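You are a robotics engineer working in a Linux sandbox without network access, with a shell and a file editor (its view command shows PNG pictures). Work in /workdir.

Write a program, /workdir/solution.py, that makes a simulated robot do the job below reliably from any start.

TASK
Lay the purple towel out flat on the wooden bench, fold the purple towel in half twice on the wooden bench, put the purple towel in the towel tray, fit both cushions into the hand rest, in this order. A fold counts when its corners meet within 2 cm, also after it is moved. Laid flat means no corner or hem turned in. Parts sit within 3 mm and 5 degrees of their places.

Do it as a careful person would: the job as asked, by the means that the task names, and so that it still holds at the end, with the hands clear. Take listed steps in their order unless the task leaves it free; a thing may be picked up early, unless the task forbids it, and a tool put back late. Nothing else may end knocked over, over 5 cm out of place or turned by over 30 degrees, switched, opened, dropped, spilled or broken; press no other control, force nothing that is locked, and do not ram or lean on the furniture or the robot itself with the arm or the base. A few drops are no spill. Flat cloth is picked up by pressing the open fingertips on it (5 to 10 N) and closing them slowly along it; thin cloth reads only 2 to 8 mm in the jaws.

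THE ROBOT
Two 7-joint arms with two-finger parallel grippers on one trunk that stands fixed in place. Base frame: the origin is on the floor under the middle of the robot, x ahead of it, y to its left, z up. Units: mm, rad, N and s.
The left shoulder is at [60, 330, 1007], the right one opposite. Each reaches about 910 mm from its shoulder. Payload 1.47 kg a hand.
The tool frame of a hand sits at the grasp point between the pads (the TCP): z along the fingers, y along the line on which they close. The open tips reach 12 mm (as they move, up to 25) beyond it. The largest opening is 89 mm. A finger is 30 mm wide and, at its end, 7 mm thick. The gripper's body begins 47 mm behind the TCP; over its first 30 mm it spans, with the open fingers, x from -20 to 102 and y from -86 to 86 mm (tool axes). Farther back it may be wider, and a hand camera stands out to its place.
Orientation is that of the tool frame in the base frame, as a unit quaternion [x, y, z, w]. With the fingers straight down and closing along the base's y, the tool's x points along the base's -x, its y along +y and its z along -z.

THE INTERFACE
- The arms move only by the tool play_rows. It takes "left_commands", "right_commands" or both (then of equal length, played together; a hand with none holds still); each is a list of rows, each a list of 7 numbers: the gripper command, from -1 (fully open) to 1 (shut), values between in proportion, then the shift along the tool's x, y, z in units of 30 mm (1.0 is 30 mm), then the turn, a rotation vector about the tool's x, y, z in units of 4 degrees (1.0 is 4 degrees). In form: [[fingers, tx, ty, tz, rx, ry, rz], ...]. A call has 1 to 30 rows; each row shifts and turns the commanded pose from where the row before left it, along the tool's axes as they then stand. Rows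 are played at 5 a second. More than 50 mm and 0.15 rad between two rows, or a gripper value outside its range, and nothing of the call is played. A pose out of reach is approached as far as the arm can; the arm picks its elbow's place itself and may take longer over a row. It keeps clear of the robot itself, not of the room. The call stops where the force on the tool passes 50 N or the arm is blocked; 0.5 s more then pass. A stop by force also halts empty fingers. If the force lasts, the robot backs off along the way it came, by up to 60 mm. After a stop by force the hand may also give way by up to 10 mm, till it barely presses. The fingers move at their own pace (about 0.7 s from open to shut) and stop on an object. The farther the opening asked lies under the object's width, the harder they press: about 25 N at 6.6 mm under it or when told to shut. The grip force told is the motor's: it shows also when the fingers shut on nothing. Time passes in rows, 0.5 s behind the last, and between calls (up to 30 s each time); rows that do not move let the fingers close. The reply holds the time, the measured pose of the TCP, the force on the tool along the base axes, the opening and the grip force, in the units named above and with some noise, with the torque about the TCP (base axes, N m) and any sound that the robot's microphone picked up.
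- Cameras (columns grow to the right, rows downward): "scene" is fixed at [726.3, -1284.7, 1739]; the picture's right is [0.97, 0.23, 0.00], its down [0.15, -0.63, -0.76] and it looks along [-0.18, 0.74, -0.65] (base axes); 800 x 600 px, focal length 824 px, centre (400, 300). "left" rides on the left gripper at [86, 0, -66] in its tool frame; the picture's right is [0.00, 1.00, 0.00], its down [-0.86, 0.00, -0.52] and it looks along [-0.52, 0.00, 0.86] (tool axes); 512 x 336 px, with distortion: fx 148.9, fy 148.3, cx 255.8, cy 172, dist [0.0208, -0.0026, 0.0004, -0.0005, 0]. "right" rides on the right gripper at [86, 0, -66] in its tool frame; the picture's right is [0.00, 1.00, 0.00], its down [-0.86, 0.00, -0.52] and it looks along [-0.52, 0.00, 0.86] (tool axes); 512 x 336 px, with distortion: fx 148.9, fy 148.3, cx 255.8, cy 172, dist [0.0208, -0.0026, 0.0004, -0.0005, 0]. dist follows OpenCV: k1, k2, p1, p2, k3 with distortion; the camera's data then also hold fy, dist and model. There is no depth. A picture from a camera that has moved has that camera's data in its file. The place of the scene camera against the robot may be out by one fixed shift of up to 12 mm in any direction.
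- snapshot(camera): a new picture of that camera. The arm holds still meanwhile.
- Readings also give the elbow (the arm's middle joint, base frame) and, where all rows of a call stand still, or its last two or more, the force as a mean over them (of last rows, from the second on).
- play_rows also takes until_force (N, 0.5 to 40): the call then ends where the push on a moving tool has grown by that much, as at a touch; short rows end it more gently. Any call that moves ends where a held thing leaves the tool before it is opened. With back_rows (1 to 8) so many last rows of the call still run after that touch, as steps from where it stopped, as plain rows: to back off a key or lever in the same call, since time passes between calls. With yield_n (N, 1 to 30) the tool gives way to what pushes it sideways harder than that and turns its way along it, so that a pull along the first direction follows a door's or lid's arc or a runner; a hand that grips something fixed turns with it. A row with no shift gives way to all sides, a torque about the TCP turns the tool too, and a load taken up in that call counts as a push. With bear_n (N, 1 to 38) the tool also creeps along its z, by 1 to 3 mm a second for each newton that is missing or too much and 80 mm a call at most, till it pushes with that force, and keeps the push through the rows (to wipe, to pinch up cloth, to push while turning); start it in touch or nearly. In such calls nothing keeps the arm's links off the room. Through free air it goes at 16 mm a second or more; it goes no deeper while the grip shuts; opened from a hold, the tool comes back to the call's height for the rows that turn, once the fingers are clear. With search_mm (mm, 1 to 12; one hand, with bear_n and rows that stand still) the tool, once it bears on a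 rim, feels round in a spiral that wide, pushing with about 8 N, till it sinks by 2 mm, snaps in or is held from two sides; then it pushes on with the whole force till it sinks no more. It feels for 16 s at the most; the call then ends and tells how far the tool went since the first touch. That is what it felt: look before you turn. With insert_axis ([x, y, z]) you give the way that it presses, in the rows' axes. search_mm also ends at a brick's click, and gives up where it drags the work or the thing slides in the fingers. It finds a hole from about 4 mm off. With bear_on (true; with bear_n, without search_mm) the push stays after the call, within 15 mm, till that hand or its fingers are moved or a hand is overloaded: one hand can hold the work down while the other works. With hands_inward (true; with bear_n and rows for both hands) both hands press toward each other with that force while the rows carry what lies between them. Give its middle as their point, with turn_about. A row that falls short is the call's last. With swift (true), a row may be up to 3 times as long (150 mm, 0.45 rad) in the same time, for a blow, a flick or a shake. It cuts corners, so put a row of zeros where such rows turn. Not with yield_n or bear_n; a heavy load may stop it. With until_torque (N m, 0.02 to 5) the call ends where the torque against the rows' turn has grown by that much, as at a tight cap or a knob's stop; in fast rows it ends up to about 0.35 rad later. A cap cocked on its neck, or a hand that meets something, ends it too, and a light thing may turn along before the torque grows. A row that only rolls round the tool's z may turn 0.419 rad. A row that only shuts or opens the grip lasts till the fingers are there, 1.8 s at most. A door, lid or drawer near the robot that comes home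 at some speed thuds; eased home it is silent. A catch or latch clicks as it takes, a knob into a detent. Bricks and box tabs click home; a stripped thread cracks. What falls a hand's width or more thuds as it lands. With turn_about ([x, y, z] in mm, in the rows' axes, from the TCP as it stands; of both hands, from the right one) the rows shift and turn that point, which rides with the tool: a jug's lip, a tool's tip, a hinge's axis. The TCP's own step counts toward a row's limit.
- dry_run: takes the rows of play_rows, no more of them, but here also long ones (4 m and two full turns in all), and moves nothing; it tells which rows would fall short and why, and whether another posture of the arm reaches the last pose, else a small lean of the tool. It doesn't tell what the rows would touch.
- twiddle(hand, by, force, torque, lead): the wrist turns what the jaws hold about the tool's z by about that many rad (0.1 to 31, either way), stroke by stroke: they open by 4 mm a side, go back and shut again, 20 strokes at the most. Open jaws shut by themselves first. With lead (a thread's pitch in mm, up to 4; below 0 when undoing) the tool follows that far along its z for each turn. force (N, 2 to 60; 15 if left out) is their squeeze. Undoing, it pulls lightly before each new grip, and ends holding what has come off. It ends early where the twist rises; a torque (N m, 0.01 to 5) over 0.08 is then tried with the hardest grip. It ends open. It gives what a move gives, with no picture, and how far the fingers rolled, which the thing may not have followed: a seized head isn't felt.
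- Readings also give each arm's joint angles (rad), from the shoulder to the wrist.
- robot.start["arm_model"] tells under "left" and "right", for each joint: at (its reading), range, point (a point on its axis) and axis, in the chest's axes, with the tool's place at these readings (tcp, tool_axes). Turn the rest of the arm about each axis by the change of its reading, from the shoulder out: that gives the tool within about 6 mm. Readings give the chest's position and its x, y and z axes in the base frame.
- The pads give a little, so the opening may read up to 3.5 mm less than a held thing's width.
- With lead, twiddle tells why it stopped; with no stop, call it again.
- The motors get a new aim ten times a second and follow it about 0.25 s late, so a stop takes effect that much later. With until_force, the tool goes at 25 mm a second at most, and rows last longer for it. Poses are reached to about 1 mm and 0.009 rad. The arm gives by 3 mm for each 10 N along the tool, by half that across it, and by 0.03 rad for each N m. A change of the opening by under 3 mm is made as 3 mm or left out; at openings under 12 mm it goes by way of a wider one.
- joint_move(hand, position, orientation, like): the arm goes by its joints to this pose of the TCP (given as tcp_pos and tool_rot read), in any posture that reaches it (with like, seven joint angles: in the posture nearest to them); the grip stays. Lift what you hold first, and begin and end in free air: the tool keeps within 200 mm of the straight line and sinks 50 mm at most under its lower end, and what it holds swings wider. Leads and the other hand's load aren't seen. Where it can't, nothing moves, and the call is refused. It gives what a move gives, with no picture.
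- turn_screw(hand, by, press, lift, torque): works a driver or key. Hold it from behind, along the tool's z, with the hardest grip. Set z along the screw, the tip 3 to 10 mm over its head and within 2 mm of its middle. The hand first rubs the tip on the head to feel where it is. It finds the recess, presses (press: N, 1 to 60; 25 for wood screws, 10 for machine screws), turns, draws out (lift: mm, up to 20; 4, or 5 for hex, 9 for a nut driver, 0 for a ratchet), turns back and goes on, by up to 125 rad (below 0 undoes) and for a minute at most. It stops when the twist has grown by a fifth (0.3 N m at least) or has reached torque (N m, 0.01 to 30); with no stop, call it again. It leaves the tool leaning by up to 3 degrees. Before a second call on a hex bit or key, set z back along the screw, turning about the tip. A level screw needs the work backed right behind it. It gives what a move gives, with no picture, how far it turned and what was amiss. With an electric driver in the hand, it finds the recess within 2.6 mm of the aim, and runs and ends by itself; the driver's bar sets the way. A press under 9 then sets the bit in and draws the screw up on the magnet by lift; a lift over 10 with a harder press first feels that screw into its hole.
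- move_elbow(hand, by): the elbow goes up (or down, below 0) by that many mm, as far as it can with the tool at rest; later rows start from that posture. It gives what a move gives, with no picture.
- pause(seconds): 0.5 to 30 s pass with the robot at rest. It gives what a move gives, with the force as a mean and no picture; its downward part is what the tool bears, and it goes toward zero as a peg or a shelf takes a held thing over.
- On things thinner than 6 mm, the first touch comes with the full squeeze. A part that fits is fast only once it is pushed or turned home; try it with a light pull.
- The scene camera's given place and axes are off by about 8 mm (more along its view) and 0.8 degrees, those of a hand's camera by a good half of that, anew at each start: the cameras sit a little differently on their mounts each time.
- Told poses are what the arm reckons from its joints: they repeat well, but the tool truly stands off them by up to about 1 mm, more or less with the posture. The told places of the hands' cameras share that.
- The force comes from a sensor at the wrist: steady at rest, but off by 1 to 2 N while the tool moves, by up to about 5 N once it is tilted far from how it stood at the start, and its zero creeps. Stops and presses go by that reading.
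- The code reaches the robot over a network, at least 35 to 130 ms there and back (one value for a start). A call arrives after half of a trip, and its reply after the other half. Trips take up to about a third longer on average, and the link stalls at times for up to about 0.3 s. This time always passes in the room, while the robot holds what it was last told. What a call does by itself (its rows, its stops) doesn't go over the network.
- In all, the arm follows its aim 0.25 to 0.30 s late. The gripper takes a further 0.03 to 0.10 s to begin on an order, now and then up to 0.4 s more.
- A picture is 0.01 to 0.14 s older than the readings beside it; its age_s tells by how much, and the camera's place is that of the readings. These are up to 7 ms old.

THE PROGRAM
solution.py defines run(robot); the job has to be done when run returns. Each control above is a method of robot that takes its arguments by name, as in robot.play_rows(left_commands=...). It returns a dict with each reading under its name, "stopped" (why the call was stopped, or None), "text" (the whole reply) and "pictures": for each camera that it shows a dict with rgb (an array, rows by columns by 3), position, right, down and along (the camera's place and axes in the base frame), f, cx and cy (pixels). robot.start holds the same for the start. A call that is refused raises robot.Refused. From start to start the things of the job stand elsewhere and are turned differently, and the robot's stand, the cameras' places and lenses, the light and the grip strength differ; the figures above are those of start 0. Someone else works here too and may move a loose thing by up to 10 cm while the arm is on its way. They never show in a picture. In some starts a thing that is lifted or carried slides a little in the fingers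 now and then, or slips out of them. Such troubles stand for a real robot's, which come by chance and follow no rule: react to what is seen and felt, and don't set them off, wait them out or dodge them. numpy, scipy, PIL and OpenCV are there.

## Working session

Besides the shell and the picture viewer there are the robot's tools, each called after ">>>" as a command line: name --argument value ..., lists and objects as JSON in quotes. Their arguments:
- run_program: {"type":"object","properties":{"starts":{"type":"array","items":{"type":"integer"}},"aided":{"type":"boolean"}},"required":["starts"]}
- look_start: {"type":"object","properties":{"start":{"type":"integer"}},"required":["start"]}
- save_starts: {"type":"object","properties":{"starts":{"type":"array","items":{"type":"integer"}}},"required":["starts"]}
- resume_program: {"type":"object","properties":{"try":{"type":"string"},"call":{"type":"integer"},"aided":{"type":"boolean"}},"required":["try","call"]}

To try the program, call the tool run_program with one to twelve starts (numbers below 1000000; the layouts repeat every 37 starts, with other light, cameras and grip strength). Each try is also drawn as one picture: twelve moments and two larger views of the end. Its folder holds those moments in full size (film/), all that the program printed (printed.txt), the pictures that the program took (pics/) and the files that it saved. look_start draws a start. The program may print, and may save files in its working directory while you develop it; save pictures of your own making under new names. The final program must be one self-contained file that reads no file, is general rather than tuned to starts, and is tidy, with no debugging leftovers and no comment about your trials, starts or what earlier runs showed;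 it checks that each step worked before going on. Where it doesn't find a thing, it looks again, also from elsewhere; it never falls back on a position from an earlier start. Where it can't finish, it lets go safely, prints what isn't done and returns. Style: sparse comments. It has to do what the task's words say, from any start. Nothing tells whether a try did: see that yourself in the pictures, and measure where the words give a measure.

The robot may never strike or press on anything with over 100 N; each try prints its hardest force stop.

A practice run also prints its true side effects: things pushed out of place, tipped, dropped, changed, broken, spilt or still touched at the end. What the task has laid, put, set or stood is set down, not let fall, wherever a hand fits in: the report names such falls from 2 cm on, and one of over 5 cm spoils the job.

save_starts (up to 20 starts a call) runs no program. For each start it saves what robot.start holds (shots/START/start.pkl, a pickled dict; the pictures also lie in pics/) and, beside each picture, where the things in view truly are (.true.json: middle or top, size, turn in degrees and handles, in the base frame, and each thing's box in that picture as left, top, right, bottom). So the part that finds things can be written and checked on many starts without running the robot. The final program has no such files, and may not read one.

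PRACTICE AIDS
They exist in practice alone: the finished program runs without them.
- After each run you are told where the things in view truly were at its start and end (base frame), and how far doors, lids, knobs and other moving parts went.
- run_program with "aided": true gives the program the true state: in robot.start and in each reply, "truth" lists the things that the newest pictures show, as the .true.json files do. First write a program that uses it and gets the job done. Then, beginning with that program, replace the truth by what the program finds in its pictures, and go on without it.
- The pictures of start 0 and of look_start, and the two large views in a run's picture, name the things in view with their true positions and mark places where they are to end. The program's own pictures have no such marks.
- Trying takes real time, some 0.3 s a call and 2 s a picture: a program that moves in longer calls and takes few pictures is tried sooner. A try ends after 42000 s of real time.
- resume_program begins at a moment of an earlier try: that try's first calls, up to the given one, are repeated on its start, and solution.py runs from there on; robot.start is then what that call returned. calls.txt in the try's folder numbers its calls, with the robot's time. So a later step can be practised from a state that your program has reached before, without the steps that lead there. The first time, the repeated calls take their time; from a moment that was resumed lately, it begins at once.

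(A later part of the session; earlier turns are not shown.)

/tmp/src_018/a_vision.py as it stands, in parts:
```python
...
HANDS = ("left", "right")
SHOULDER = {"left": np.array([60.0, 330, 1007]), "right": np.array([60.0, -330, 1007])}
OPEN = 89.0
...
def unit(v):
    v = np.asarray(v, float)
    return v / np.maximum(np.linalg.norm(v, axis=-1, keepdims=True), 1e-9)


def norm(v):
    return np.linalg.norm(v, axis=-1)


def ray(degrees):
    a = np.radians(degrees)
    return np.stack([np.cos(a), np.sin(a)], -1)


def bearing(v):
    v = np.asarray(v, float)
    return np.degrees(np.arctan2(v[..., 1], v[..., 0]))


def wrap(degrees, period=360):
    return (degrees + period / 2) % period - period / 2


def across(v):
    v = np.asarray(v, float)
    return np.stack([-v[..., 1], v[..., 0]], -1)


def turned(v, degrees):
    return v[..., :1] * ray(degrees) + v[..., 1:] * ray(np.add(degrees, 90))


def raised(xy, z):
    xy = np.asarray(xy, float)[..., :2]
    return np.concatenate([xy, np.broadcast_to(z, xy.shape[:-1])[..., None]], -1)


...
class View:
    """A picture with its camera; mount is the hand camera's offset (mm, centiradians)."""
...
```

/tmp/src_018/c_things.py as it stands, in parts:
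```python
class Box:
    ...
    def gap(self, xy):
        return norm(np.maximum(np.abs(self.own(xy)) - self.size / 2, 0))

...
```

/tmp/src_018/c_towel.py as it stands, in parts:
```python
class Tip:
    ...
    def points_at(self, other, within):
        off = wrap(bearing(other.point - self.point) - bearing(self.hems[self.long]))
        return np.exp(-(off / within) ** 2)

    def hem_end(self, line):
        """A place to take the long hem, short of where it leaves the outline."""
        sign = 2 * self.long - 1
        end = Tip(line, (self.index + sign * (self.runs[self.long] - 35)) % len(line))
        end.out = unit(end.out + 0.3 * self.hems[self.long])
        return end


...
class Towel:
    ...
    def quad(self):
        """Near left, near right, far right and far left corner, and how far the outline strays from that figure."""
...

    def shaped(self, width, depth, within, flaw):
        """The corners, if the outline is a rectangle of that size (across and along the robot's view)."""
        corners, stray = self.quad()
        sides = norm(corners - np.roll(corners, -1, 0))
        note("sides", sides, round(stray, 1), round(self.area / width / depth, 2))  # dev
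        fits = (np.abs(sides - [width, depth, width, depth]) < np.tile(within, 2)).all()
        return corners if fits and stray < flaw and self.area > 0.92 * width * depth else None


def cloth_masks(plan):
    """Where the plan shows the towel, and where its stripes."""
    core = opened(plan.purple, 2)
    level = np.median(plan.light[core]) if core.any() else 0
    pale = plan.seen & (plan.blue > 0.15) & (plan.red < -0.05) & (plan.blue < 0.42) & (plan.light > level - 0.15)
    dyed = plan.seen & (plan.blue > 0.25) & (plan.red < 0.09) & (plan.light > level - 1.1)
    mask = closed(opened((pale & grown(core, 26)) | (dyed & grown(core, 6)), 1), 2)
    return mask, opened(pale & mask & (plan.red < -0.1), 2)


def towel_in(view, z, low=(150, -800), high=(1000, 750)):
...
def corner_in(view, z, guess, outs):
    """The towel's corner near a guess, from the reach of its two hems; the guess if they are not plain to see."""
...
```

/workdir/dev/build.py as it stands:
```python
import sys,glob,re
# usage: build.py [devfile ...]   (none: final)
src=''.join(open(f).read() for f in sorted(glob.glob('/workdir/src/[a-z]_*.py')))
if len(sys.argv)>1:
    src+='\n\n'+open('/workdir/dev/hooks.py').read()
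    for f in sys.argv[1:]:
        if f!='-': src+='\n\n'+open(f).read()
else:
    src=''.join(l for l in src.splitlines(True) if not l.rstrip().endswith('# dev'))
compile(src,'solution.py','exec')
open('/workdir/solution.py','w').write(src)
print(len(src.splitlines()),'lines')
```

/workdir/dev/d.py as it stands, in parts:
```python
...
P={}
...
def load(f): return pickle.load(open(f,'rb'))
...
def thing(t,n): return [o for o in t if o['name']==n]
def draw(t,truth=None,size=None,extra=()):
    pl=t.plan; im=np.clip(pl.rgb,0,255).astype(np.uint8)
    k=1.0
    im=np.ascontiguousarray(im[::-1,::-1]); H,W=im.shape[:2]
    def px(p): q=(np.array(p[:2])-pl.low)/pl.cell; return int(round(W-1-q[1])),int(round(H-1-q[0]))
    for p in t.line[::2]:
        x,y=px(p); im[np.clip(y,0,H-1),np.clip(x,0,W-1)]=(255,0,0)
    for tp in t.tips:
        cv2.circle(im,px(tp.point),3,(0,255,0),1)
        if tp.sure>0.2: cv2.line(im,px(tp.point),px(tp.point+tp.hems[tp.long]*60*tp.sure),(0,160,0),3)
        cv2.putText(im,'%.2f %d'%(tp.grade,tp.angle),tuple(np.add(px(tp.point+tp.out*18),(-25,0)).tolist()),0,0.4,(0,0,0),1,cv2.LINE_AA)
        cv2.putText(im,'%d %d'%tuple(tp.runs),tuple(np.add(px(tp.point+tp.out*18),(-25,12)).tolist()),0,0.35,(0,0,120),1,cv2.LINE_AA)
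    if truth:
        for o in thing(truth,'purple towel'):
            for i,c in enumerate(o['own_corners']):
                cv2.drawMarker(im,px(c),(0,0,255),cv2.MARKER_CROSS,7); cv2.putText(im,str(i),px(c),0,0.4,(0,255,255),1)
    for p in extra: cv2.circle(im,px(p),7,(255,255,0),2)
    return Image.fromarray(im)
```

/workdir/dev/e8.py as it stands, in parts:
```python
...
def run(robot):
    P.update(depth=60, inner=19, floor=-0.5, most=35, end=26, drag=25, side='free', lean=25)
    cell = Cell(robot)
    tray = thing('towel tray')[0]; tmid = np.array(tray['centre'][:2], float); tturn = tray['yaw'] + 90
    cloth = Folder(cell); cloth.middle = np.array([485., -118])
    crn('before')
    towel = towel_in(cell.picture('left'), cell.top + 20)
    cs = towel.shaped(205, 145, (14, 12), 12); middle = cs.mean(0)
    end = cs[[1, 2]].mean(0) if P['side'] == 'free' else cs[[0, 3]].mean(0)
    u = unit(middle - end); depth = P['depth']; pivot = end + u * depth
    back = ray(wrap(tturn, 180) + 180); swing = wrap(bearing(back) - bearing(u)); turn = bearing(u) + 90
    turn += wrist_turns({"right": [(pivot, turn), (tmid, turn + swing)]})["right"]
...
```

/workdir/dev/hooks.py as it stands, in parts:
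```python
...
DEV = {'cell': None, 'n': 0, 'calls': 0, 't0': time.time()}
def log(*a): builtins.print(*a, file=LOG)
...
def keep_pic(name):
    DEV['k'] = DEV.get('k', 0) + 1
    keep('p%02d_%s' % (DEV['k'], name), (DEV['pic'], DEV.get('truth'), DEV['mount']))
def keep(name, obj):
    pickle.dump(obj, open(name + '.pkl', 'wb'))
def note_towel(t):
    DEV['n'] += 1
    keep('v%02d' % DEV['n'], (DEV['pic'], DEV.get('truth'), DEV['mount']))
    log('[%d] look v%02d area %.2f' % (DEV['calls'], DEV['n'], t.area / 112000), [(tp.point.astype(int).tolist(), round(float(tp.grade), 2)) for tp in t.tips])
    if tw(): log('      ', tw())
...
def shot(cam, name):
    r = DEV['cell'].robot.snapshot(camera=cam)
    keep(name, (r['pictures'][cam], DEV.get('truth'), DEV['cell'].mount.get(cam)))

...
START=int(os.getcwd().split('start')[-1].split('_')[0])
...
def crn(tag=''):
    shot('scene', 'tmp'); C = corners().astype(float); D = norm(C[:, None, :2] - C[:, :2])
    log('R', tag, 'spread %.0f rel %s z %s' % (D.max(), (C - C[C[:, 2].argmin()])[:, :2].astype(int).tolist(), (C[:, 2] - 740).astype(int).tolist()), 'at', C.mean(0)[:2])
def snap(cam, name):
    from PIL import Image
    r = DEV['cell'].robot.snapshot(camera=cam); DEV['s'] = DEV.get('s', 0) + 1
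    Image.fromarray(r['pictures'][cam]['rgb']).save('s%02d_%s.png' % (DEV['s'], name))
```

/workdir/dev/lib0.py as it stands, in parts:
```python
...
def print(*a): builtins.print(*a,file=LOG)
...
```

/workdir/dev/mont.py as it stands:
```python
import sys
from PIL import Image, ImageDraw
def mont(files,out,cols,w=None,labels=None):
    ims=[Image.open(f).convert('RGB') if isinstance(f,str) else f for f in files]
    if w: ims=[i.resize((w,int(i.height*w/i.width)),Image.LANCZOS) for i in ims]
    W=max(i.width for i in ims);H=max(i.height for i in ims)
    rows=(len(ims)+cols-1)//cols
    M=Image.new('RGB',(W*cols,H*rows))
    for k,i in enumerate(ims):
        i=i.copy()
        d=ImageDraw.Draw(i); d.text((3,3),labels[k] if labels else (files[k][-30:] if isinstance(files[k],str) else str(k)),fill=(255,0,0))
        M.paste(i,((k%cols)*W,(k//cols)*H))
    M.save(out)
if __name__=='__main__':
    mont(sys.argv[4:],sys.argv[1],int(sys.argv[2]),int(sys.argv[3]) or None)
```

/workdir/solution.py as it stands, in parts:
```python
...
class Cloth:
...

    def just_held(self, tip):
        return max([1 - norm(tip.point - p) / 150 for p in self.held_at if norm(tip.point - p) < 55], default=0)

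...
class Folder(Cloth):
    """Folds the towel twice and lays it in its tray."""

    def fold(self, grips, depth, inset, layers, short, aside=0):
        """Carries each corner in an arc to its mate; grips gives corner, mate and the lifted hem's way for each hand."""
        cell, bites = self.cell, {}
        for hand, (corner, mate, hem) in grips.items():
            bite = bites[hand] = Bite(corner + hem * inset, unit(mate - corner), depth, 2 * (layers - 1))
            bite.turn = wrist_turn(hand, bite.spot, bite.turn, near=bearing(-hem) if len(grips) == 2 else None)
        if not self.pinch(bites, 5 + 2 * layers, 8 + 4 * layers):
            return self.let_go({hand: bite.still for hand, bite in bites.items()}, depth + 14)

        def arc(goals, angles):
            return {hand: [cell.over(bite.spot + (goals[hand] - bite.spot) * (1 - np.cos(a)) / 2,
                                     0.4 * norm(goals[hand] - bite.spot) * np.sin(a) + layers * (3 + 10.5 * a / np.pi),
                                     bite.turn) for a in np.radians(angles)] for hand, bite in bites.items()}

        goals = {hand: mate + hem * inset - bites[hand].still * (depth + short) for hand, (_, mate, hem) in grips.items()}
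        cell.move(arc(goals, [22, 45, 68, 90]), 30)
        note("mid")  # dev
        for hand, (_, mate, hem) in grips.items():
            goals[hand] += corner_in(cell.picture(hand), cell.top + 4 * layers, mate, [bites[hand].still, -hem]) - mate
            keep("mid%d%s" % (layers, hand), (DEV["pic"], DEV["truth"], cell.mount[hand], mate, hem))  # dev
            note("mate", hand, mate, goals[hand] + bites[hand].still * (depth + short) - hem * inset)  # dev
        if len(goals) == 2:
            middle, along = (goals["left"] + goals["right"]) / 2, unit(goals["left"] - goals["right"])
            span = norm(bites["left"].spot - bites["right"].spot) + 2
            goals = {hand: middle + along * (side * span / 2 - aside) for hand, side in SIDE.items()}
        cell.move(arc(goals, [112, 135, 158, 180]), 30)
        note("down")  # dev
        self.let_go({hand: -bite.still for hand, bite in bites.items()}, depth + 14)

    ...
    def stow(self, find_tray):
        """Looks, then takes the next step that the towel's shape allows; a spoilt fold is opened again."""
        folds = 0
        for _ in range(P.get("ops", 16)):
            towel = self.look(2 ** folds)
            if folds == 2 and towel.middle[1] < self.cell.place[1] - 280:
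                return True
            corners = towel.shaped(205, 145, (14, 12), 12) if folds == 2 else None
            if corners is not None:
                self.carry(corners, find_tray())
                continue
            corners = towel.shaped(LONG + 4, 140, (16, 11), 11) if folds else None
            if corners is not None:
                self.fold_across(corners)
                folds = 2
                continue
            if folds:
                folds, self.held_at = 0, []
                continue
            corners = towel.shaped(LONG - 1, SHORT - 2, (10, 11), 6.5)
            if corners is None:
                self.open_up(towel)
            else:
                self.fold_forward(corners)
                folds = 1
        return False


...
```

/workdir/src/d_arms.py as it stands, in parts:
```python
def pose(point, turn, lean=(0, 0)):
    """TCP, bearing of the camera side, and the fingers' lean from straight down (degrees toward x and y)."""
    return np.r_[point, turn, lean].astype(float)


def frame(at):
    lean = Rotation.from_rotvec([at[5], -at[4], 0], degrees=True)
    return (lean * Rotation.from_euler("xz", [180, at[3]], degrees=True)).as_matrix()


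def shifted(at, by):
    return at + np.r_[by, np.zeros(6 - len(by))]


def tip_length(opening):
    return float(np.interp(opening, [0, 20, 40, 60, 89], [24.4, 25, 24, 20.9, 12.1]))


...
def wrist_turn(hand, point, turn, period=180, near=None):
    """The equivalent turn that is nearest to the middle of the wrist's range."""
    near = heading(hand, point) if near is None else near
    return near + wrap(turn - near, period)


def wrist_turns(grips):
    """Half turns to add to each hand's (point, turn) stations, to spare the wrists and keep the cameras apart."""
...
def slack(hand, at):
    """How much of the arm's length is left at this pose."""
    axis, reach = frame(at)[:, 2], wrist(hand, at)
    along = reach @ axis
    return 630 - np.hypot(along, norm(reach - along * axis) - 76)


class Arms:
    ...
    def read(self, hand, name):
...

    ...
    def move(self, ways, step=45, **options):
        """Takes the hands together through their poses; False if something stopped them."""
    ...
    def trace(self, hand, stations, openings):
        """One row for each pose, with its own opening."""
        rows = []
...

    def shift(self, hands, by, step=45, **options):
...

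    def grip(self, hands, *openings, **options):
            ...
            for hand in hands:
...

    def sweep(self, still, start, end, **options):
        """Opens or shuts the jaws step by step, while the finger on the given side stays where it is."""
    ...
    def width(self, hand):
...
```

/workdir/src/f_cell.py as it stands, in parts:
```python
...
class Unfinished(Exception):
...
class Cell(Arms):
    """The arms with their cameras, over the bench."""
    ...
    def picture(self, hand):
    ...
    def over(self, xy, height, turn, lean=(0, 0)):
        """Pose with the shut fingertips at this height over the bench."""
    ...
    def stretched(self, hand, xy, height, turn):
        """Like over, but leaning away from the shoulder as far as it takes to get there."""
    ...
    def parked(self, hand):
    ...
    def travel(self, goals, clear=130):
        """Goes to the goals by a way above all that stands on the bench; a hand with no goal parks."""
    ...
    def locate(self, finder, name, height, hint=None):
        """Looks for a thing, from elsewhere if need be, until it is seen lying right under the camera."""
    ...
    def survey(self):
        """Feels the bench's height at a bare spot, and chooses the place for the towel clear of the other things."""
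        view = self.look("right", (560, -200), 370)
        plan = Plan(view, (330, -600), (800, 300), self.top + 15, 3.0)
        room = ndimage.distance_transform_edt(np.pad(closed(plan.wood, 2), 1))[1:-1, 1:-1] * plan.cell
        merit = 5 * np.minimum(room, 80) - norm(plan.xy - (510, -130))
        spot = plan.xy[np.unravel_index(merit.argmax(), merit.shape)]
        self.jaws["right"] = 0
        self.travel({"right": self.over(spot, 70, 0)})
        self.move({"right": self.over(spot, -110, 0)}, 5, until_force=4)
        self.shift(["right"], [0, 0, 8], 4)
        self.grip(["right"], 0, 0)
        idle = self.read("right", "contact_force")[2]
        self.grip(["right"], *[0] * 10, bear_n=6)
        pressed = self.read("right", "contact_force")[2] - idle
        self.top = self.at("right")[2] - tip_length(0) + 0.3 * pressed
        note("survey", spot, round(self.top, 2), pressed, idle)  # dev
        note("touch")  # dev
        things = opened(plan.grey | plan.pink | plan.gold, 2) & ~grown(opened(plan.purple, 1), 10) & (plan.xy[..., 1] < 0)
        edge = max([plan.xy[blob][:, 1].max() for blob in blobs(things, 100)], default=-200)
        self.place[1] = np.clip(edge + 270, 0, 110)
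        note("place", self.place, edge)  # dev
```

```bash
cd /workdir && python3 - <<'E'
s=open('src/f_cell.py').read()
a=s.index('        self.move({"right": self.over(spot, -110'); b=s.index('        things = opened')
s=s[:a]+'''        if self.move({"right": self.over(spot, -75, 0)}, 5, until_force=5):
            raise Unfinished("the bench was not felt")
        self.grip(["right"], *[0] * 5, bear_n=5)
        self.top = self.at("right")[2] - tip_length(0)
        note("survey", spot, round(self.top, 2))  # dev
        note("touch")  # dev
'''+s[b:]
open('src/f_cell.py','w').write(s)
E
cat > src/g_cloth.py <<'E'


LONG, SHORT = 400.0, 280.0
SIDE = {"left": 1, "right": -1}


class Bite:
    """A pinch at the cloth's edge: the inner finger stands depth inside it, the outer one just off it."""

    def __init__(self, edge, inward, depth=38.0, lean=0.0):
        self.still, self.lean = inward, inward * lean
        self.opening = depth + 11
        self.start = edge + inward * (depth - self.opening / 2)
        self.spot = edge + inward * (depth - 2)
        self.turn = bearing(inward) + 90

    @classmethod
    def at_tip(cls, tip, astride):
        """A narrow tip is better taken from both sides."""
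        bite = cls(tip.point, -tip.out)
        if astride:
            bite.start = bite.spot = tip.point - P.get("astride", 15) * tip.out
            bite.still, bite.turn = np.zeros(2), bite.turn - 90
        return bite


class Cloth:
    """Finds the towel and lays it out flat."""

    def __init__(self, cell):
        self.cell = cell
        self.middle = np.array([460.0, 200.0])
        self.held_at = []
        self.missed = []
        self.heaped = True
        self.spreads = 0

    def look(self, layers=1):
        cell, height = self.cell, 380 if layers == 1 else 300
        for _ in range(5):
            aim = np.clip(self.middle, (420, -550), (600, 200))
            towel = towel_in(cell.look(HANDS[int(aim[1] < -130)], aim, height), cell.top + 5 * layers)
            if towel is None:
                self.middle, height = np.array([500.0, -400 if aim[1] > -130 else 100]), 400
                continue
            self.middle = (towel.line.min(0) + towel.line.max(0)) / 2
            if (np.abs(np.clip(self.middle, (420, -550), (600, 200)) - aim) < (60, 170)).all():
                note_towel(towel)  # dev
                return towel
        raise Unfinished("the towel is not in sight")

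    def pinch(self, bites, force=7, thickness=12):
        """Presses the open fingertips on the cloth and sweeps its edge up; lets go again unless every hand holds some."""
        cell, sides = self.cell, {hand: bite.still for hand, bite in bites.items()}
        for hand, bite in bites.items():
            cell.jaws[hand] = opening = bite.opening
        if cell.travel({hand: cell.over(b.start, thickness, b.turn, b.lean) for hand, b in bites.items()}):
            cell.grip(bites, *[opening] * 5, bear_n=force)
            note("press")  # dev
            cell.sweep(sides, opening, 0, bear_n=force)
            note("shut")  # dev
        missed = [bite.spot for hand, bite in bites.items() if not 2 < cell.width(hand) < 25]
        self.missed = self.missed[-3:] + missed if missed else []
        if missed:
            self.let_go(sides, opening)
        return not missed

    def holds(self, hands):
        return all(self.cell.width(hand) > 1.2 for hand in hands)

    def let_go(self, sides, opening=50):
        """Opens away from the side on which the cloth lies, and lifts."""
        self.cell.sweep(sides, min(map(self.cell.width, sides)), opening)
        self.cell.shift(sides, [0, 0, 70], 25)
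        note("released")  # dev

    def misses(self, tip):
        return sum(norm(tip.point - 25 * tip.out - spot) < 25 for spot in self.missed)

    def bite(self, tip):
        return Bite.at_tip(tip, tip.slant == 45 and (tip.grade < 0.3 and tip.angle < 82) != (self.misses(tip) % 2 == 1))

    def reaches(self, hand, tip):
        return slack(hand, self.cell.over(tip.point - 15 * tip.out, 60, 0)) > 15

    def lane(self, hand):
        """The right and the left end of the stretch along which one hand trails the towel."""
        y = self.cell.place[1]
        return np.array([[485, y - 185], [480, min(y + 200, 250 if hand == "left" else 130)]])

    def drag(self, towel, tip, lift=False):
        """Pulls the towel out by one tip; where there is no room for that, it is first carried back."""
        cell, bite = self.cell, self.bite(tip)
        hand = "left" if self.reaches("left", tip) and tip.point[1] > cell.place[1] - 200 else "right"
        lane = self.lane(hand)
        leftward = (lane[:, 1].mean() - towel.middle[1]) / 100 + tip.out[1] > 0
        origin, goal = lane if leftward else lane[::-1]
        room = min((goal - p) @ unit(goal - origin) for p in (towel.middle, bite.spot))
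        direct = room > 150 and tip.out @ unit(goal - origin) > -0.5 and towel.middle[1] > lane[0, 1] - 30 and not lift
        pull = unit(goal - (towel.middle if direct else origin))
        swing = wrap(bearing(pull) - bearing(tip.out))
        bite.turn += wrist_turns({hand: [(bite.spot, bite.turn), (goal, bite.turn + swing)]})[hand]
        note("drag", hand, bite.spot, goal, round(bite.turn), round(swing), bite.still.any(), direct)  # dev
        self.held_at, self.spreads = [], 0
        if not self.pinch({hand: bite}):
            return
        if direct:
            way = [(bite.spot + 0.15 * (goal - bite.spot), 60, 0.3), (goal - 40 * pull, 60, 1)]
        else:
            above = np.array([460, min(towel.middle[1], lane[1, 1])])
            way = [(above, 410, 0.5), (origin - (30, 0), 410, 1), (origin, 300, 1), (goal - 40 * pull, 50, 1)]
        cell.move({hand: [cell.stretched(hand, p, z, bite.turn + swing * part) for p, z, part in way + [(goal, 10, 1)]]}, 35)
        note("dragged")  # dev
        self.heaped = False
        self.held_at = [cell.at(hand)[:2] + pull * 20] if self.holds([hand]) and tip.grade > 0.3 else []
        self.middle = goal - 170 * pull
        self.let_go({hand: -pull * norm(bite.still)})

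    def trail(self, hand):
        """Lays the hanging towel down across the bench from the one hand that still holds it."""
        cell, other = self.cell, HANDS[hand == "left"]
        origin, goal = self.lane(hand)[::-SIDE[hand]]
        cell.jaws[other] = OPEN
        cell.move({other: cell.parked(other)})
        turn = cell.at(hand)[3]
        cell.move({hand: [cell.stretched(hand, origin, 330, turn), cell.over(goal, 10, turn)]}, 35)
        self.middle = (origin + goal) / 2
        self.let_go({hand: origin - goal})

    def spread(self, towel, tips):
        """Lifts a long hem by two places, pulls it taut and lays the towel down away from the robot."""
        cell, tips = self.cell, dict(zip(HANDS, tips))
        flips = (towel.middle - tips["left"].point) @ across(tips["left"].point - tips["right"].point) < 0
        bites, swings, stations = {}, {}, {}
        for hand, side in SIDE.items():
            tip, bite = tips[hand], bites.setdefault(hand, self.bite(tips[hand]))
            swings[hand] = wrap(side * (180 - tip.slant if flips else tip.slant) - bearing(tip.out)) + side * 2 * tip.slant * flips
            stations[hand] = [(bite.spot, bite.turn), (cell.place + (0, side * 140), bite.turn + swings[hand])]
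        for hand, extra in wrist_turns(stations).items():
            bites[hand].turn += extra
        note("spread", [(b.spot, round(b.turn), round(swings[h]), b.still.any(), tips[h].slant) for h, b in bites.items()], flips)  # dev
        self.held_at, self.spreads = [], self.spreads + 1
        if not self.pinch(bites):
            return

        def through(span, *stations, **options):
            cell.move({hand: [cell.over((x, y + side * span / 2), height, bites[hand].turn + swings[hand] * part,
                                        (-max(height - 35, 0) / 11, 0)) for x, y, height, part in stations]
                       for hand, side in SIDE.items()}, **options)
            return self.holds(HANDS)

        span = min(norm(bites["left"].spot - bites["right"].spot) + 5, LONG - 80)
        start, end, y = cell.place[0] - 210, cell.place[0] + 110, cell.place[1]
        # A hem held by one corner only is drawn toward that corner, so that its loose end trails out.
        toward = np.sign(tips["left"].slant - tips["right"].slant)
        last = np.clip(y + toward * (LONG - 50 - span) / 2, -span / 2 - 10, span / 2 + 10) if toward else y
        first = last - 90 * toward
        held = through(span, (start, first, SHORT + 10, 0.8), step=40)
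        note("lifted")  # dev
        held = held and through(span + 40 if toward else LONG - 35, (start, first, SHORT + 10, 0.8), step=5, until_force=3)
        note("taut")  # dev
        span = norm(cell.at("left")[:2] - cell.at("right")[:2]) - 6
        end = min(end, SHOULDER["left"][0] + np.sqrt(690 ** 2 - (SHOULDER["left"][1] - span / 2 + abs(last)) ** 2))
        if held:
            through(span, (start + 10, first, SHORT - 30, 0.9), (end - 75, last - 30 * toward, 35, 1), (end, last, 11, 1), step=25)
        note("laid")  # dev
        self.middle = cell.place
        holding = [hand for hand in HANDS if self.holds([hand])]
        if len(holding) == 1 and cell.at(holding[0])[2] > cell.top + 90:
            return self.trail(holding[0])
        inward = {hand: -ray(side * tips[hand].slant) * (1, -1) for hand, side in SIDE.items()}
        self.held_at = [cell.at(hand)[:2] - 25 * inward[hand] * (1, -1) for hand in holding if tips[hand].slant == 45]
        self.let_go({hand: inward[hand] * (1, -1) * norm(bites[hand].still) for hand in HANDS})

    def just_held(self, tip):
        return max([1 - norm(tip.point - p) / 150 for p in self.held_at if norm(tip.point - p) < 45], default=0)

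    def trust(self, tip):
        return max(tip.grade, 0.4 * self.just_held(tip)) * 0.7 ** self.misses(tip)

    def best_edge(self, towel):
        """The two places on one long hem that promise the most, corners if possible; the left hand's first."""
        pairs = []
        for a, b in product(towel.tips, repeat=2):
            length, seen = norm(a.point - b.point), a.runs[a.long]
            if a.sure < 0.3 or not 250 < length < LONG + 15 or abs(seen - length) < 25 and seen < LONG - 30:
                continue
            score = self.trust(a) * max(self.trust(b), 0.5 * (seen > LONG - 30)) * min(length / 370, 1) ** 2
            pairs.append((score * a.points_at(b, 25) * (1 - b.sure * (1 - b.points_at(a, 35))), a, b))
        for a in towel.tips:
            if a.sure > 0.4 and 215 < a.runs[a.long] < LONG - 15:
                b = a.hem_end(towel.line)
                length = norm(a.point - b.point)
                pairs.append((self.trust(a) * 0.7 ** self.misses(b) * (length > 180) * (0.2 + length / 2000), a, b))
        best, choice = 0.13, None
        for score, *pair in pairs:
            a, b = sorted(pair, key=lambda tip: -tip.point[1])
            if score > best and unit(a.point - b.point)[1] > 0.42 and all(map(self.reaches, HANDS, (a, b))):
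                best, choice = score, (a, b)
        return choice

    def best_tip(self, towel):
        def merit(tip):
            if self.heaped and towel.area < 0.33 * LONG * SHORT:
                return (0.3 * tip.grade + (tip.point - towel.middle) @ ray(-15) / 100) * 0.7 ** self.misses(tip)
            return self.trust(tip) * (1 - 0.5 * self.just_held(tip)) + norm(tip.point - towel.middle) / 1000 * 0.7 ** self.misses(tip)
        tips = [tip for tip in towel.tips if any(self.reaches(hand, tip) for hand in HANDS)]
        if not tips:
            raise Unfinished("the towel is out of reach")
        return max(tips, key=merit)

    def open_up(self, towel):
        """One step toward flat; after several spreads in vain the towel is hung out by a corner."""
        stuck = self.spreads >= 5
        tips = None if stuck else self.best_edge(towel)
        if tips:
            self.spread(towel, tips)
        else:
            self.drag(towel, self.best_tip(towel), stuck)
E
python3 - <<'E'
s=open('/workdir/src/g_cloth.py').read()
a=s.index('        inward = {hand: -ray(side'); b=s.index('    def just_held')
s=s[:a]+'''        outward = {hand: ray(side * tips[hand].slant) for hand, side in SIDE.items()}
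        self.held_at = [cell.at(hand)[:2] + 25 * outward[hand] for hand in holding if tips[hand].slant == 45]
        self.let_go({hand: -outward[hand] * norm(bites[hand].still) for hand in HANDS})

'''+s[b:]
open('/workdir/src/g_cloth.py','w').write(s)
E
cat > dev/decide.py <<'E'
exec(open('/workdir/dev/d.py').read())
np.set_printoptions(precision=0, suppress=True, linewidth=200, legacy='1.25')
class Stop(Exception): pass
OUT=[]
def note(tag,*a):
    if a and tag!='sides': OUT.append(tag+('F' if tag=='spread' and a[-1] else '^' if tag=='drag' and not a[-1] else ''))
cell=Cell.__new__(Cell); cell.top=740.; cell.place=np.array([565.,50])
ims=[];labs=[]
for d in sys.argv[1:]:
  for f in (sorted(glob.glob(d+'/v[0-9][0-9].pkl')) if not d.endswith('.pkl') else [d]):
    p,t,m=load(f)
    if isinstance(m,tuple): m=m[0]
    tw=towel_in(View(p,m),745)
    if tw.area<0.31*112000: continue
    c=Cloth(cell); c.heaped=False
    def pinch(b,*a): raise Stop
    c.pinch=pinch
    tips=[]; OUT.clear()
    if flat(tw) is not None: OUT.append('FLAT')
    else:
        tips=c.best_edge(tw) or [c.best_tip(tw)]
        try: c.spread(tw,tips) if len(tips)==2 else c.drag(tw,tips[0])
        except Stop: pass
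    im=draw(tw,t,extra=[x.point for x in tips]); k=Image.new('RGB',(520,420)); k.paste(im,((520-im.width)//2,(420-im.height)//2)); ims.append(k); labs.append(f[5:-4]+' '+' '.join(OUT))
mont(ims,'/workdir/view/a.png',8,240,labs)
E
sed -i 's/cv2.circle(im,px(p),7,(255,255,0),2)/cv2.circle(im,px(p),12,(255,255,0),4)/' dev/d.py
cat > src/h_fold.py <<'E'


def flat(towel):
    """The corners of a towel that lies flat; a hem may be a little slack, but nothing may be turned in."""
    return towel.shaped((LONG - 4, SHORT - 1), (15, 11), 8.5, 0.965)


class Folder(Cloth):
    """Folds the towel twice and lays it in its tray."""

    def fold(self, grips, depth, inset, layers, short):
        """Carries each corner in an arc to its mate; grips gives corner, mate and the lifted hem's way for each hand."""
        cell, bites = self.cell, {}
        for hand, (corner, mate, hem) in grips.items():
            bite = bites[hand] = Bite(corner + hem * inset, unit(mate - corner), depth, 2 * (layers - 1))
            bite.turn = wrist_turn(hand, bite.spot, bite.turn, near=bearing(-hem) if len(grips) == 2 else None)
        if not self.pinch(bites, 5 + 2 * layers, 8 + 4 * layers):
            return False

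        def arc(goals, angles):
            return {hand: [cell.over(bite.spot + (goals[hand] - bite.spot) * (1 - np.cos(a)) / 2,
                                     0.4 * norm(goals[hand] - bite.spot) * np.sin(a) + layers * (3 + 10.5 * a / np.pi),
                                     bite.turn) for a in np.radians(angles)] for hand, bite in bites.items()}

        goals = {hand: mate + hem * inset - bites[hand].still * (depth + short) for hand, (_, mate, hem) in grips.items()}
        cell.move(arc(goals, [22, 45, 68, 90]), 30)
        note("mid")  # dev
        for hand, (_, mate, hem) in grips.items():
            goals[hand] += corner_in(cell.picture(hand), cell.top + 4 * layers, mate, [bites[hand].still, -hem]) - mate
            keep("mid%d%s" % (layers, hand), (DEV["pic"], DEV["truth"], cell.mount[hand], mate, hem))  # dev
            note("mate", hand, mate, goals[hand] + bites[hand].still * (depth + short) - hem * inset)  # dev
        if len(goals) == 2:
            middle, along = (goals["left"] + goals["right"]) / 2, unit(goals["left"] - goals["right"])
            goals = {hand: middle + along * side * (LONG / 2 - inset + P.get("taut", 1)) for hand, side in SIDE.items()}
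        cell.move(arc(goals, [112, 135, 158, 180]), 30)
        note("down")  # dev
        self.let_go({hand: -bite.still for hand, bite in bites.items()}, depth + 14)
        return True

    def fold_forward(self, corners):
        near_left, near_right, far_right, far_left = corners
        hem = unit(far_right - far_left)
        self.middle = (corners.mean(0) + corners[:2].mean(0)) / 2
        return self.fold({"left": (far_left, near_left, hem), "right": (far_right, near_right, -hem)}, 36, 18, 1, 2)

    def fold_across(self, corners):
        near_left, near_right, _, far_left = corners
        self.middle = (corners.mean(0) + corners[1:3].mean(0)) / 2
        return self.fold({"left": (near_left, near_right, unit(far_left - near_left))}, 46, P.get("inset", 30), 2, 5)

    def scoop(self, pivot, inward, turn, depth):
        """Takes all layers: the inner finger stays on top of them while the outer one is rolled in along the bench."""
        cell, stations, openings = self.cell, [], np.arange(depth + 18, 25, -4.0)
        for opening in openings:
            lean = min(np.arcsin(20 / (opening + 7)), np.radians(35))
            tips = raised(pivot - inward * opening / 2 * np.cos(lean), cell.top - 1 + (7 + opening / 2) * np.sin(lean))
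            at = pose(tips, turn, inward * np.degrees(lean))
            stations.append(shifted(at, -frame(at)[:, 2] * tip_length(opening)))
        cell.jaws["right"] = openings[0]
        if cell.travel({"right": shifted(stations[0], [0, 0, 25])}) and cell.move({"right": stations[0]}, 8):
            note("down")  # dev
            cell.trace("right", np.repeat(stations, 2, 0), np.repeat(openings, 2))
            cell.grip(["right"], 0)
        note("shut")  # dev
        snap("right", "shut")  # dev
        return 9 < cell.width("right") < 30

    def carry(self, corners, tray):
        """Takes the folded towel by its open end and lays it along the tray, closed end first."""
        cell, middle, depth = self.cell, corners.mean(0), P.get("depth", 60)
        inward = unit(middle - corners[1:3].mean(0))
        aside = across(inward) * P.get("aside", 0)
        pivot = corners[1:3].mean(0) + inward * depth + aside
        back = ray(wrap(tray.turn, 180) + 180)
        turn, swing = bearing(inward) + 90, wrap(bearing(back) - bearing(inward))
        turn += wrist_turns({"right": [(pivot, turn), (tray.middle, turn + swing)]})["right"]
        self.middle = middle
        if not self.scoop(pivot, inward, turn, depth):
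            return self.let_go({"right": inward}, depth + 12)
        spot, length = pivot - 10 * inward, LONG / 2 - depth + 10
        cell.move({"right": [cell.over(spot + inward * length * k, length * z + 15, turn, inward * lean)
                             for k, z, lean in ((0.15, 0.4, 35), (0.55, 0.9, 25), (0.65, 1.3, 20))]}, 30)
        note("hang")  # dev
        snap("right", "hang"), shot("left", "hang")  # dev
        goal = tray.middle + turned(spot - middle, swing) + 8 * back
        way = [cell.over(goal + back * (length * k + drag), length * z + 13, turn + swing, back * lean)
               for k, drag, z, lean in ((0.8, 15, 1.32, 15), (0.8, 15, 0.92, 20), (0.25, 15, 0.32, 25), (0, 0, 0, 25))]
        cell.move({"right": way[:1]}, 30)
        note("above")  # dev
        if self.holds(["right"]):
            cell.move({"right": way[1:]}, 20)
            self.middle = tray.middle
        note("in")  # dev
        self.let_go({"right": back}, depth + 12)
        snap("right", "up")  # dev

    def stow(self):
        """Looks, then takes the next step that the towel's shape allows; a spoilt fold is opened again."""
        cell, folds, tray = self.cell, 0, None
        for _ in range(P.get("ops", 40)):
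            if folds == 2 and tray is None:
                tray = cell.locate(tray_in, "towel tray", 330)[0]
            towel = self.look(2 ** folds)
            if folds == 2 and tray.gap(towel.middle) == 0:
                return True
            if folds == 2 and (corners := towel.shaped((203, 145), (14, 14), 12, 0.9)) is not None:
                self.carry(corners, tray)
            elif folds and (corners := towel.shaped((LONG + 2, 140), (18, 12), 12, 0.9)) is not None:
                folds, tray = 1 + self.fold_across(corners), None
            elif folds:
                folds, self.held_at, self.spreads = 0, [], 5
            elif (corners := flat(towel)) is not None:
                folds += self.fold_forward(corners)
            else:
                self.open_up(towel)
        return False
E
python3 - <<'E'
s=open('/workdir/src/c_towel.py').read()
a=s.index('    def shaped'); b=s.index('def cloth_masks')
s=s[:a]+'''    def shaped(self, size, within, flaw, fill):
        """The corners, if the outline is a rectangle of that size (across and along the robot's view)."""
        corners, stray = self.quad()
        sides = norm(corners - np.roll(corners, -1, 0))
        note("sides", sides, round(stray, 1), round(self.area / np.prod(size), 2))  # dev
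        fits = (np.abs(sides - np.tile(size, 2)) < np.tile(within, 2)).all()
        return corners if fits and stray < flaw and self.area > fill * np.prod(size) else None


'''+s[b:]
open('/workdir/src/c_towel.py','w').write(s)
E
python3 dev/decide.py runs/016_start{0,4,30,9} runs/014_start{0,30,3,4} runs/013_start{0,3,30,4}; python3 -c "
from PIL import Image; print(Image.open('/workdir/view/a.png').size)"
```

```text
(1920, 1351)
```

View /workdir/view/a.png

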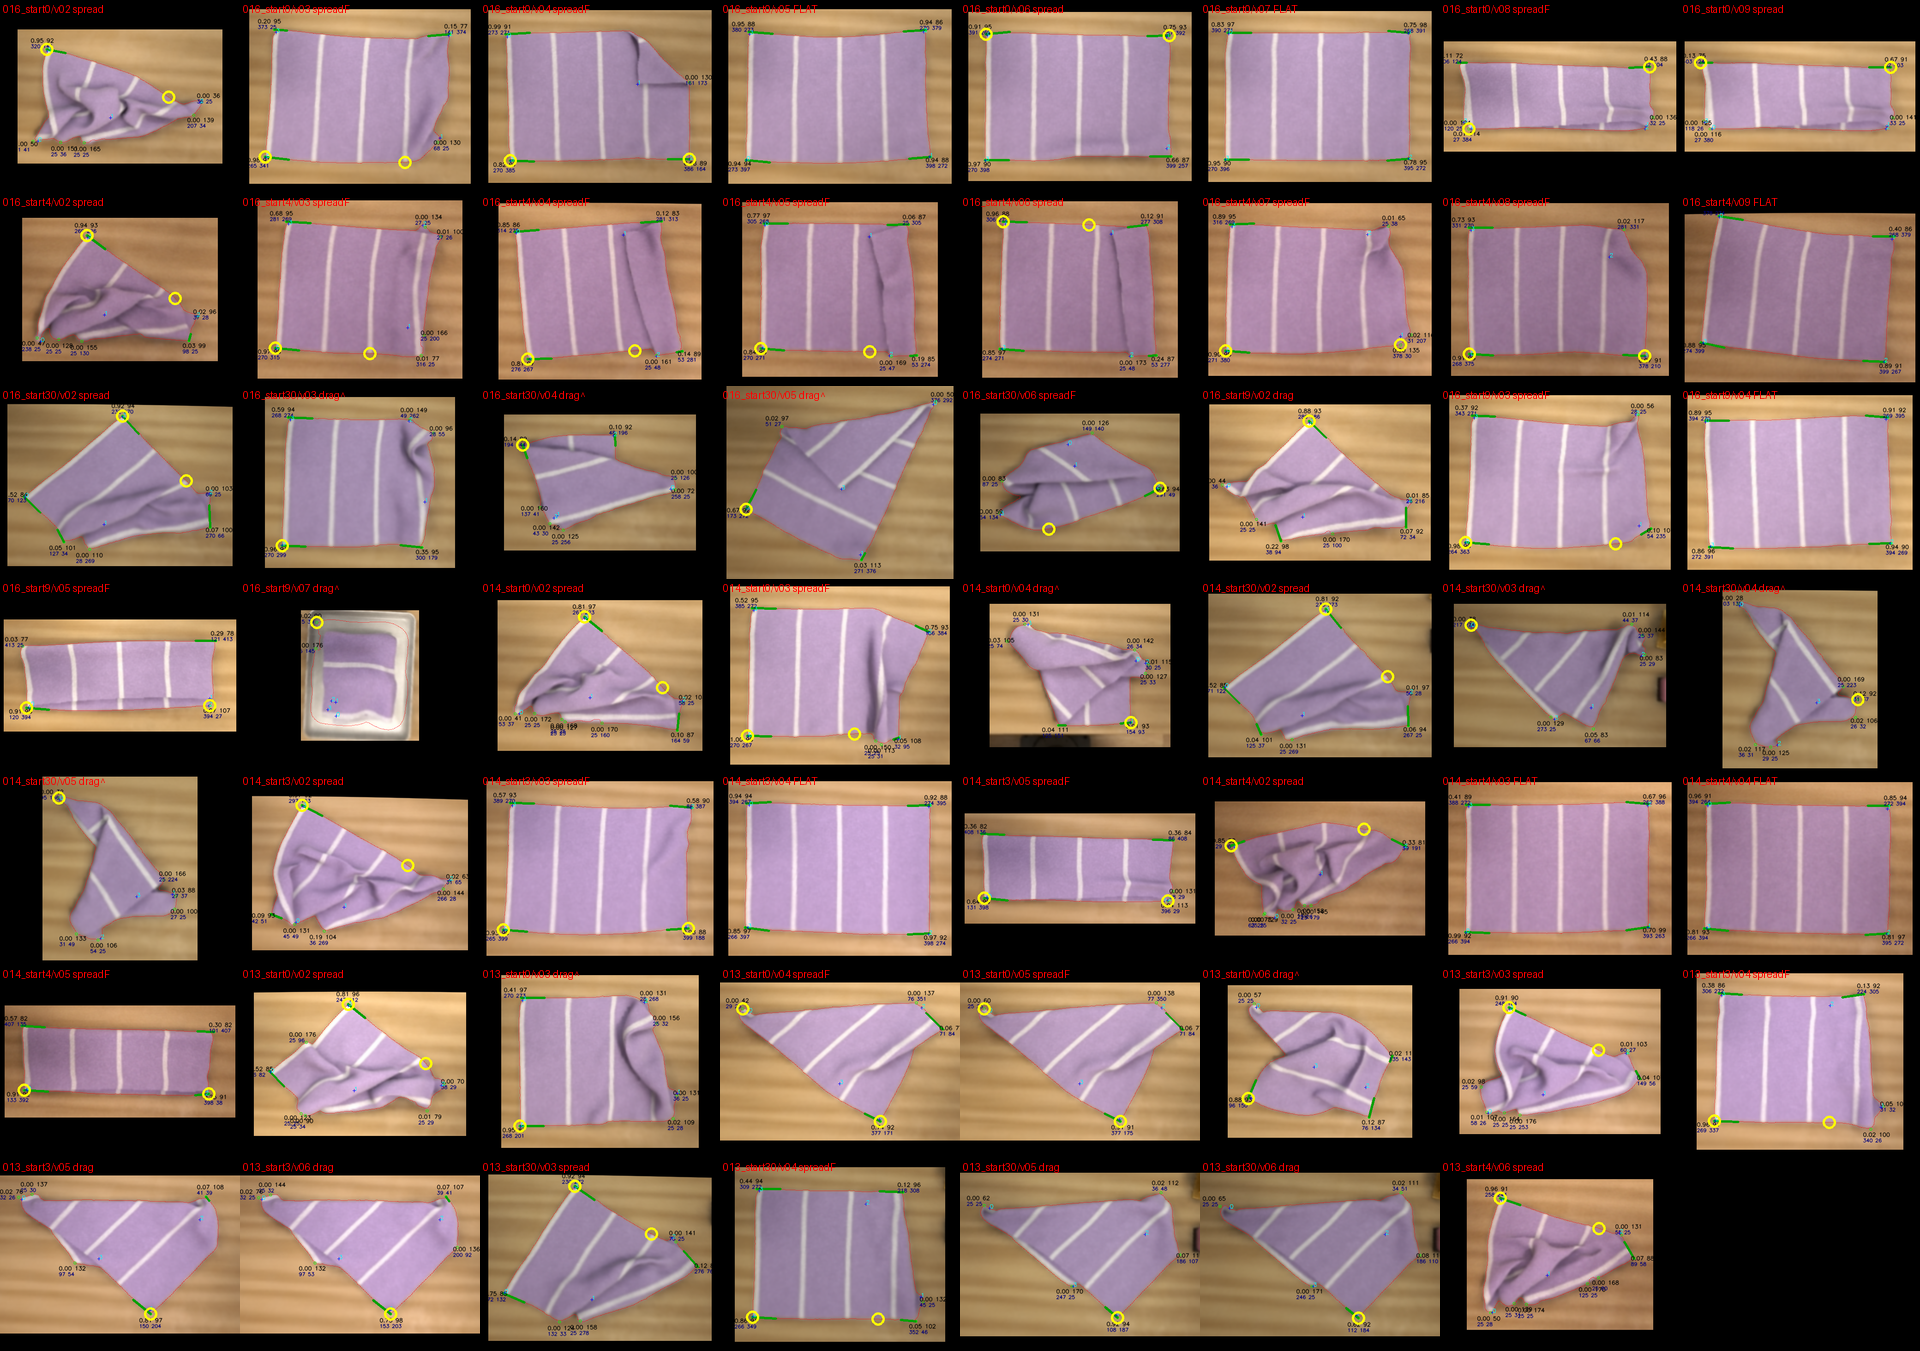

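```bash
cd /workdir && cat > /tmp/f3.py <<'E'
exec(open('/workdir/dev/d.py').read())
np.set_printoptions(precision=0, legacy='1.25')
for f in sorted(glob.glob('/workdir/runs/%s*/v[0-9][0-9].pkl'%sys.argv[1])):
    p,t,m=load(f)
    if not t or not thing(t,'purple towel'): continue
    if isinstance(m,tuple): m=m[0]
    T=thing(t,'purple towel')[0]
    if T['lies_open']<0.93: continue
    tw=towel_in(View(p,m),745); C=np.array(T['own_corners'])
    c,stray=tw.quad()
    print(f[14:-4],'FLAT' if flat(tw) is not None else '    ',T['lies_open'],'top',T['top_z']-740,'true',norm(C-np.roll(C,-1,0)),'z',C[:,2]-740,'seen',norm(c-np.roll(c,-1,0)),round(stray,1),round(tw.area/112000,3),'off',np.array([norm(C[:,:2]-k).min() for k in c]))
E
python3 /tmp/f3.py 01
python3 - <<'E'
s=open('/workdir/src/c_towel.py').read()
s=s.replace("    def hem_end(self, line):","    def hem_end(self, line, most):").replace("int(clear))","int(min(clear, most)))")
open('/workdir/src/c_towel.py','w').write(s)
s=open('/workdir/src/g_cloth.py').read()
s=s.replace("a.hem_end(towel.line)",'a.hem_end(towel.line, LONG if towel.area > 0.65 * LONG * SHORT else P.get("cap", 225))')
open('/workdir/src/g_cloth.py','w').write(s)
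E
cat > dev/e9.py <<'E'
VAR = {0: dict(), 1: dict(astride=9, cap=400), 2: dict(inset=60), 3: dict(astride=9, inset=60, aside=20),
       4: dict(aside=20, cap=400), 5: dict(astride=9, depth=52), 6: dict(inset=60, depth=52), 7: dict(astride=9, aside=20, depth=52)}
def run(robot):
    P.update(VAR[ORDER.index(START) % len(VAR)], ops=OPS)
    cell = Cell(robot); log('place', P)
    try:
        cell.survey()
        cloth = Folder(cell)
        done = cloth.stow(); log('STOWED', done)
        if done:
            tray = cell.locate(tray_in, 'tray', 260)[0]; keep_pic('tray'); crn('final')
            c = corners().mean(0)[:2]
            cell.travel({'right': cell.over(c + (40, -60), 110, -60)}); cell.picture('right'); keep_pic('corner')
    except Exception:
        log(traceback.format_exc())
    note('end')
ORDER = [4, 30, 9, 16, 33, 12, 20, 25]; OPS = 11
E
python3 dev/build.py dev/e9.py
```

```text
011_start3/v04 FLAT 1.0 top 10.0 true [385. 268. 398. 270.] z [5. 5. 4. 3.] seen [402. 276. 389. 271.] 4.0 0.986 off [3. 2. 7. 5.]
011_start30/v04 FLAT 1.0 top 13.0 true [384. 275. 394. 270.] z [13.  5.  4.  3.] seen [400. 278. 396. 275.] 4.9 0.991 off [3. 3. 6. 8.]
014_start3/v03      0.97 top 15.0 true [394. 260. 387. 272.] z [ 3. 13.  3.  3.] seen [399. 265. 395. 277.] 7.9 0.967 off [2. 4. 4. 9.]
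014_start3/v04 FLAT 1.0 top 14.0 true [389. 278. 392. 266.] z [14.  9.  4. 11.] seen [400. 280. 397. 273.] 3.9 0.996 off [7. 1. 4. 8.]
014_start4/v03 FLAT 1.0 top 9.0 true [394. 265. 388. 274.] z [3. 3. 3. 3.] seen [396. 272. 396. 278.] 6.0 0.987 off [2. 1. 6. 8.]
014_start4/v04 FLAT 1.0 top 13.0 true [389. 272. 390. 266.] z [ 9. 13.  4. 11.] seen [398. 280. 399. 274.] 4.8 0.994 off [ 7.  2. 10.  7.]
016_start0/v03      0.94 top 24.0 true [379. 224. 374. 274.] z [3. 5. 6. 3.] seen [369. 264. 378. 279.] 14.7 0.922 off [ 3. 36.  5. 10.]
016_start0/v04      0.94 top 22.0 true [300. 198. 388. 270.] z [13. 10.  3.  3.] seen [389. 286. 295. 276.] 34.9 0.924 off [  3.   1. 105.   7.]
016_start0/v05 FLAT 0.99 top 9.0 true [397. 272. 377. 274.] z [3. 6. 9. 8.] seen [401. 277. 384. 280.] 8.2 0.967 off [2. 2. 6. 6.]
016_start0/v06      0.97 top 20.0 true [388. 243. 394. 272.] z [10. 11.  3.  3.] seen [404. 263. 399. 275.] 5.2 0.963 off [ 2. 20.  9.  5.]
016_start0/v07 FLAT 1.0 top 8.0 true [389. 273. 397. 274.] z [7. 7. 3. 3.] seen [400. 278. 398. 275.] 5.1 0.994 off [2. 2. 6. 5.]
016_start4/v08      0.95 top 24.0 true [378. 230. 306. 272.] z [3. 3. 3. 3.] seen [380. 281. 330. 276.] 22.8 0.935 off [ 3.  1. 65.  9.]
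016_start4/v09 FLAT 0.99 top 11.0 true [377. 268. 394. 276.] z [ 3. 11.  7.  9.] seen [402. 272. 383. 280.] 6.7 0.969 off [5. 2. 7. 3.]
016_start9/v03      0.93 top 31.0 true [378. 242. 350. 273.] z [3. 3. 9. 3.] seen [401. 251. 357. 278.] 14.4 0.922 off [ 1. 28.  8.  9.]
016_start9/v04 FLAT 1.0 top 11.0 true [391. 270. 389. 271.] z [ 5. 11.  6. 10.] seen [395. 275. 397. 276.] 3.9 0.994 off [5. 2. 6. 3.]
1349 lines
```

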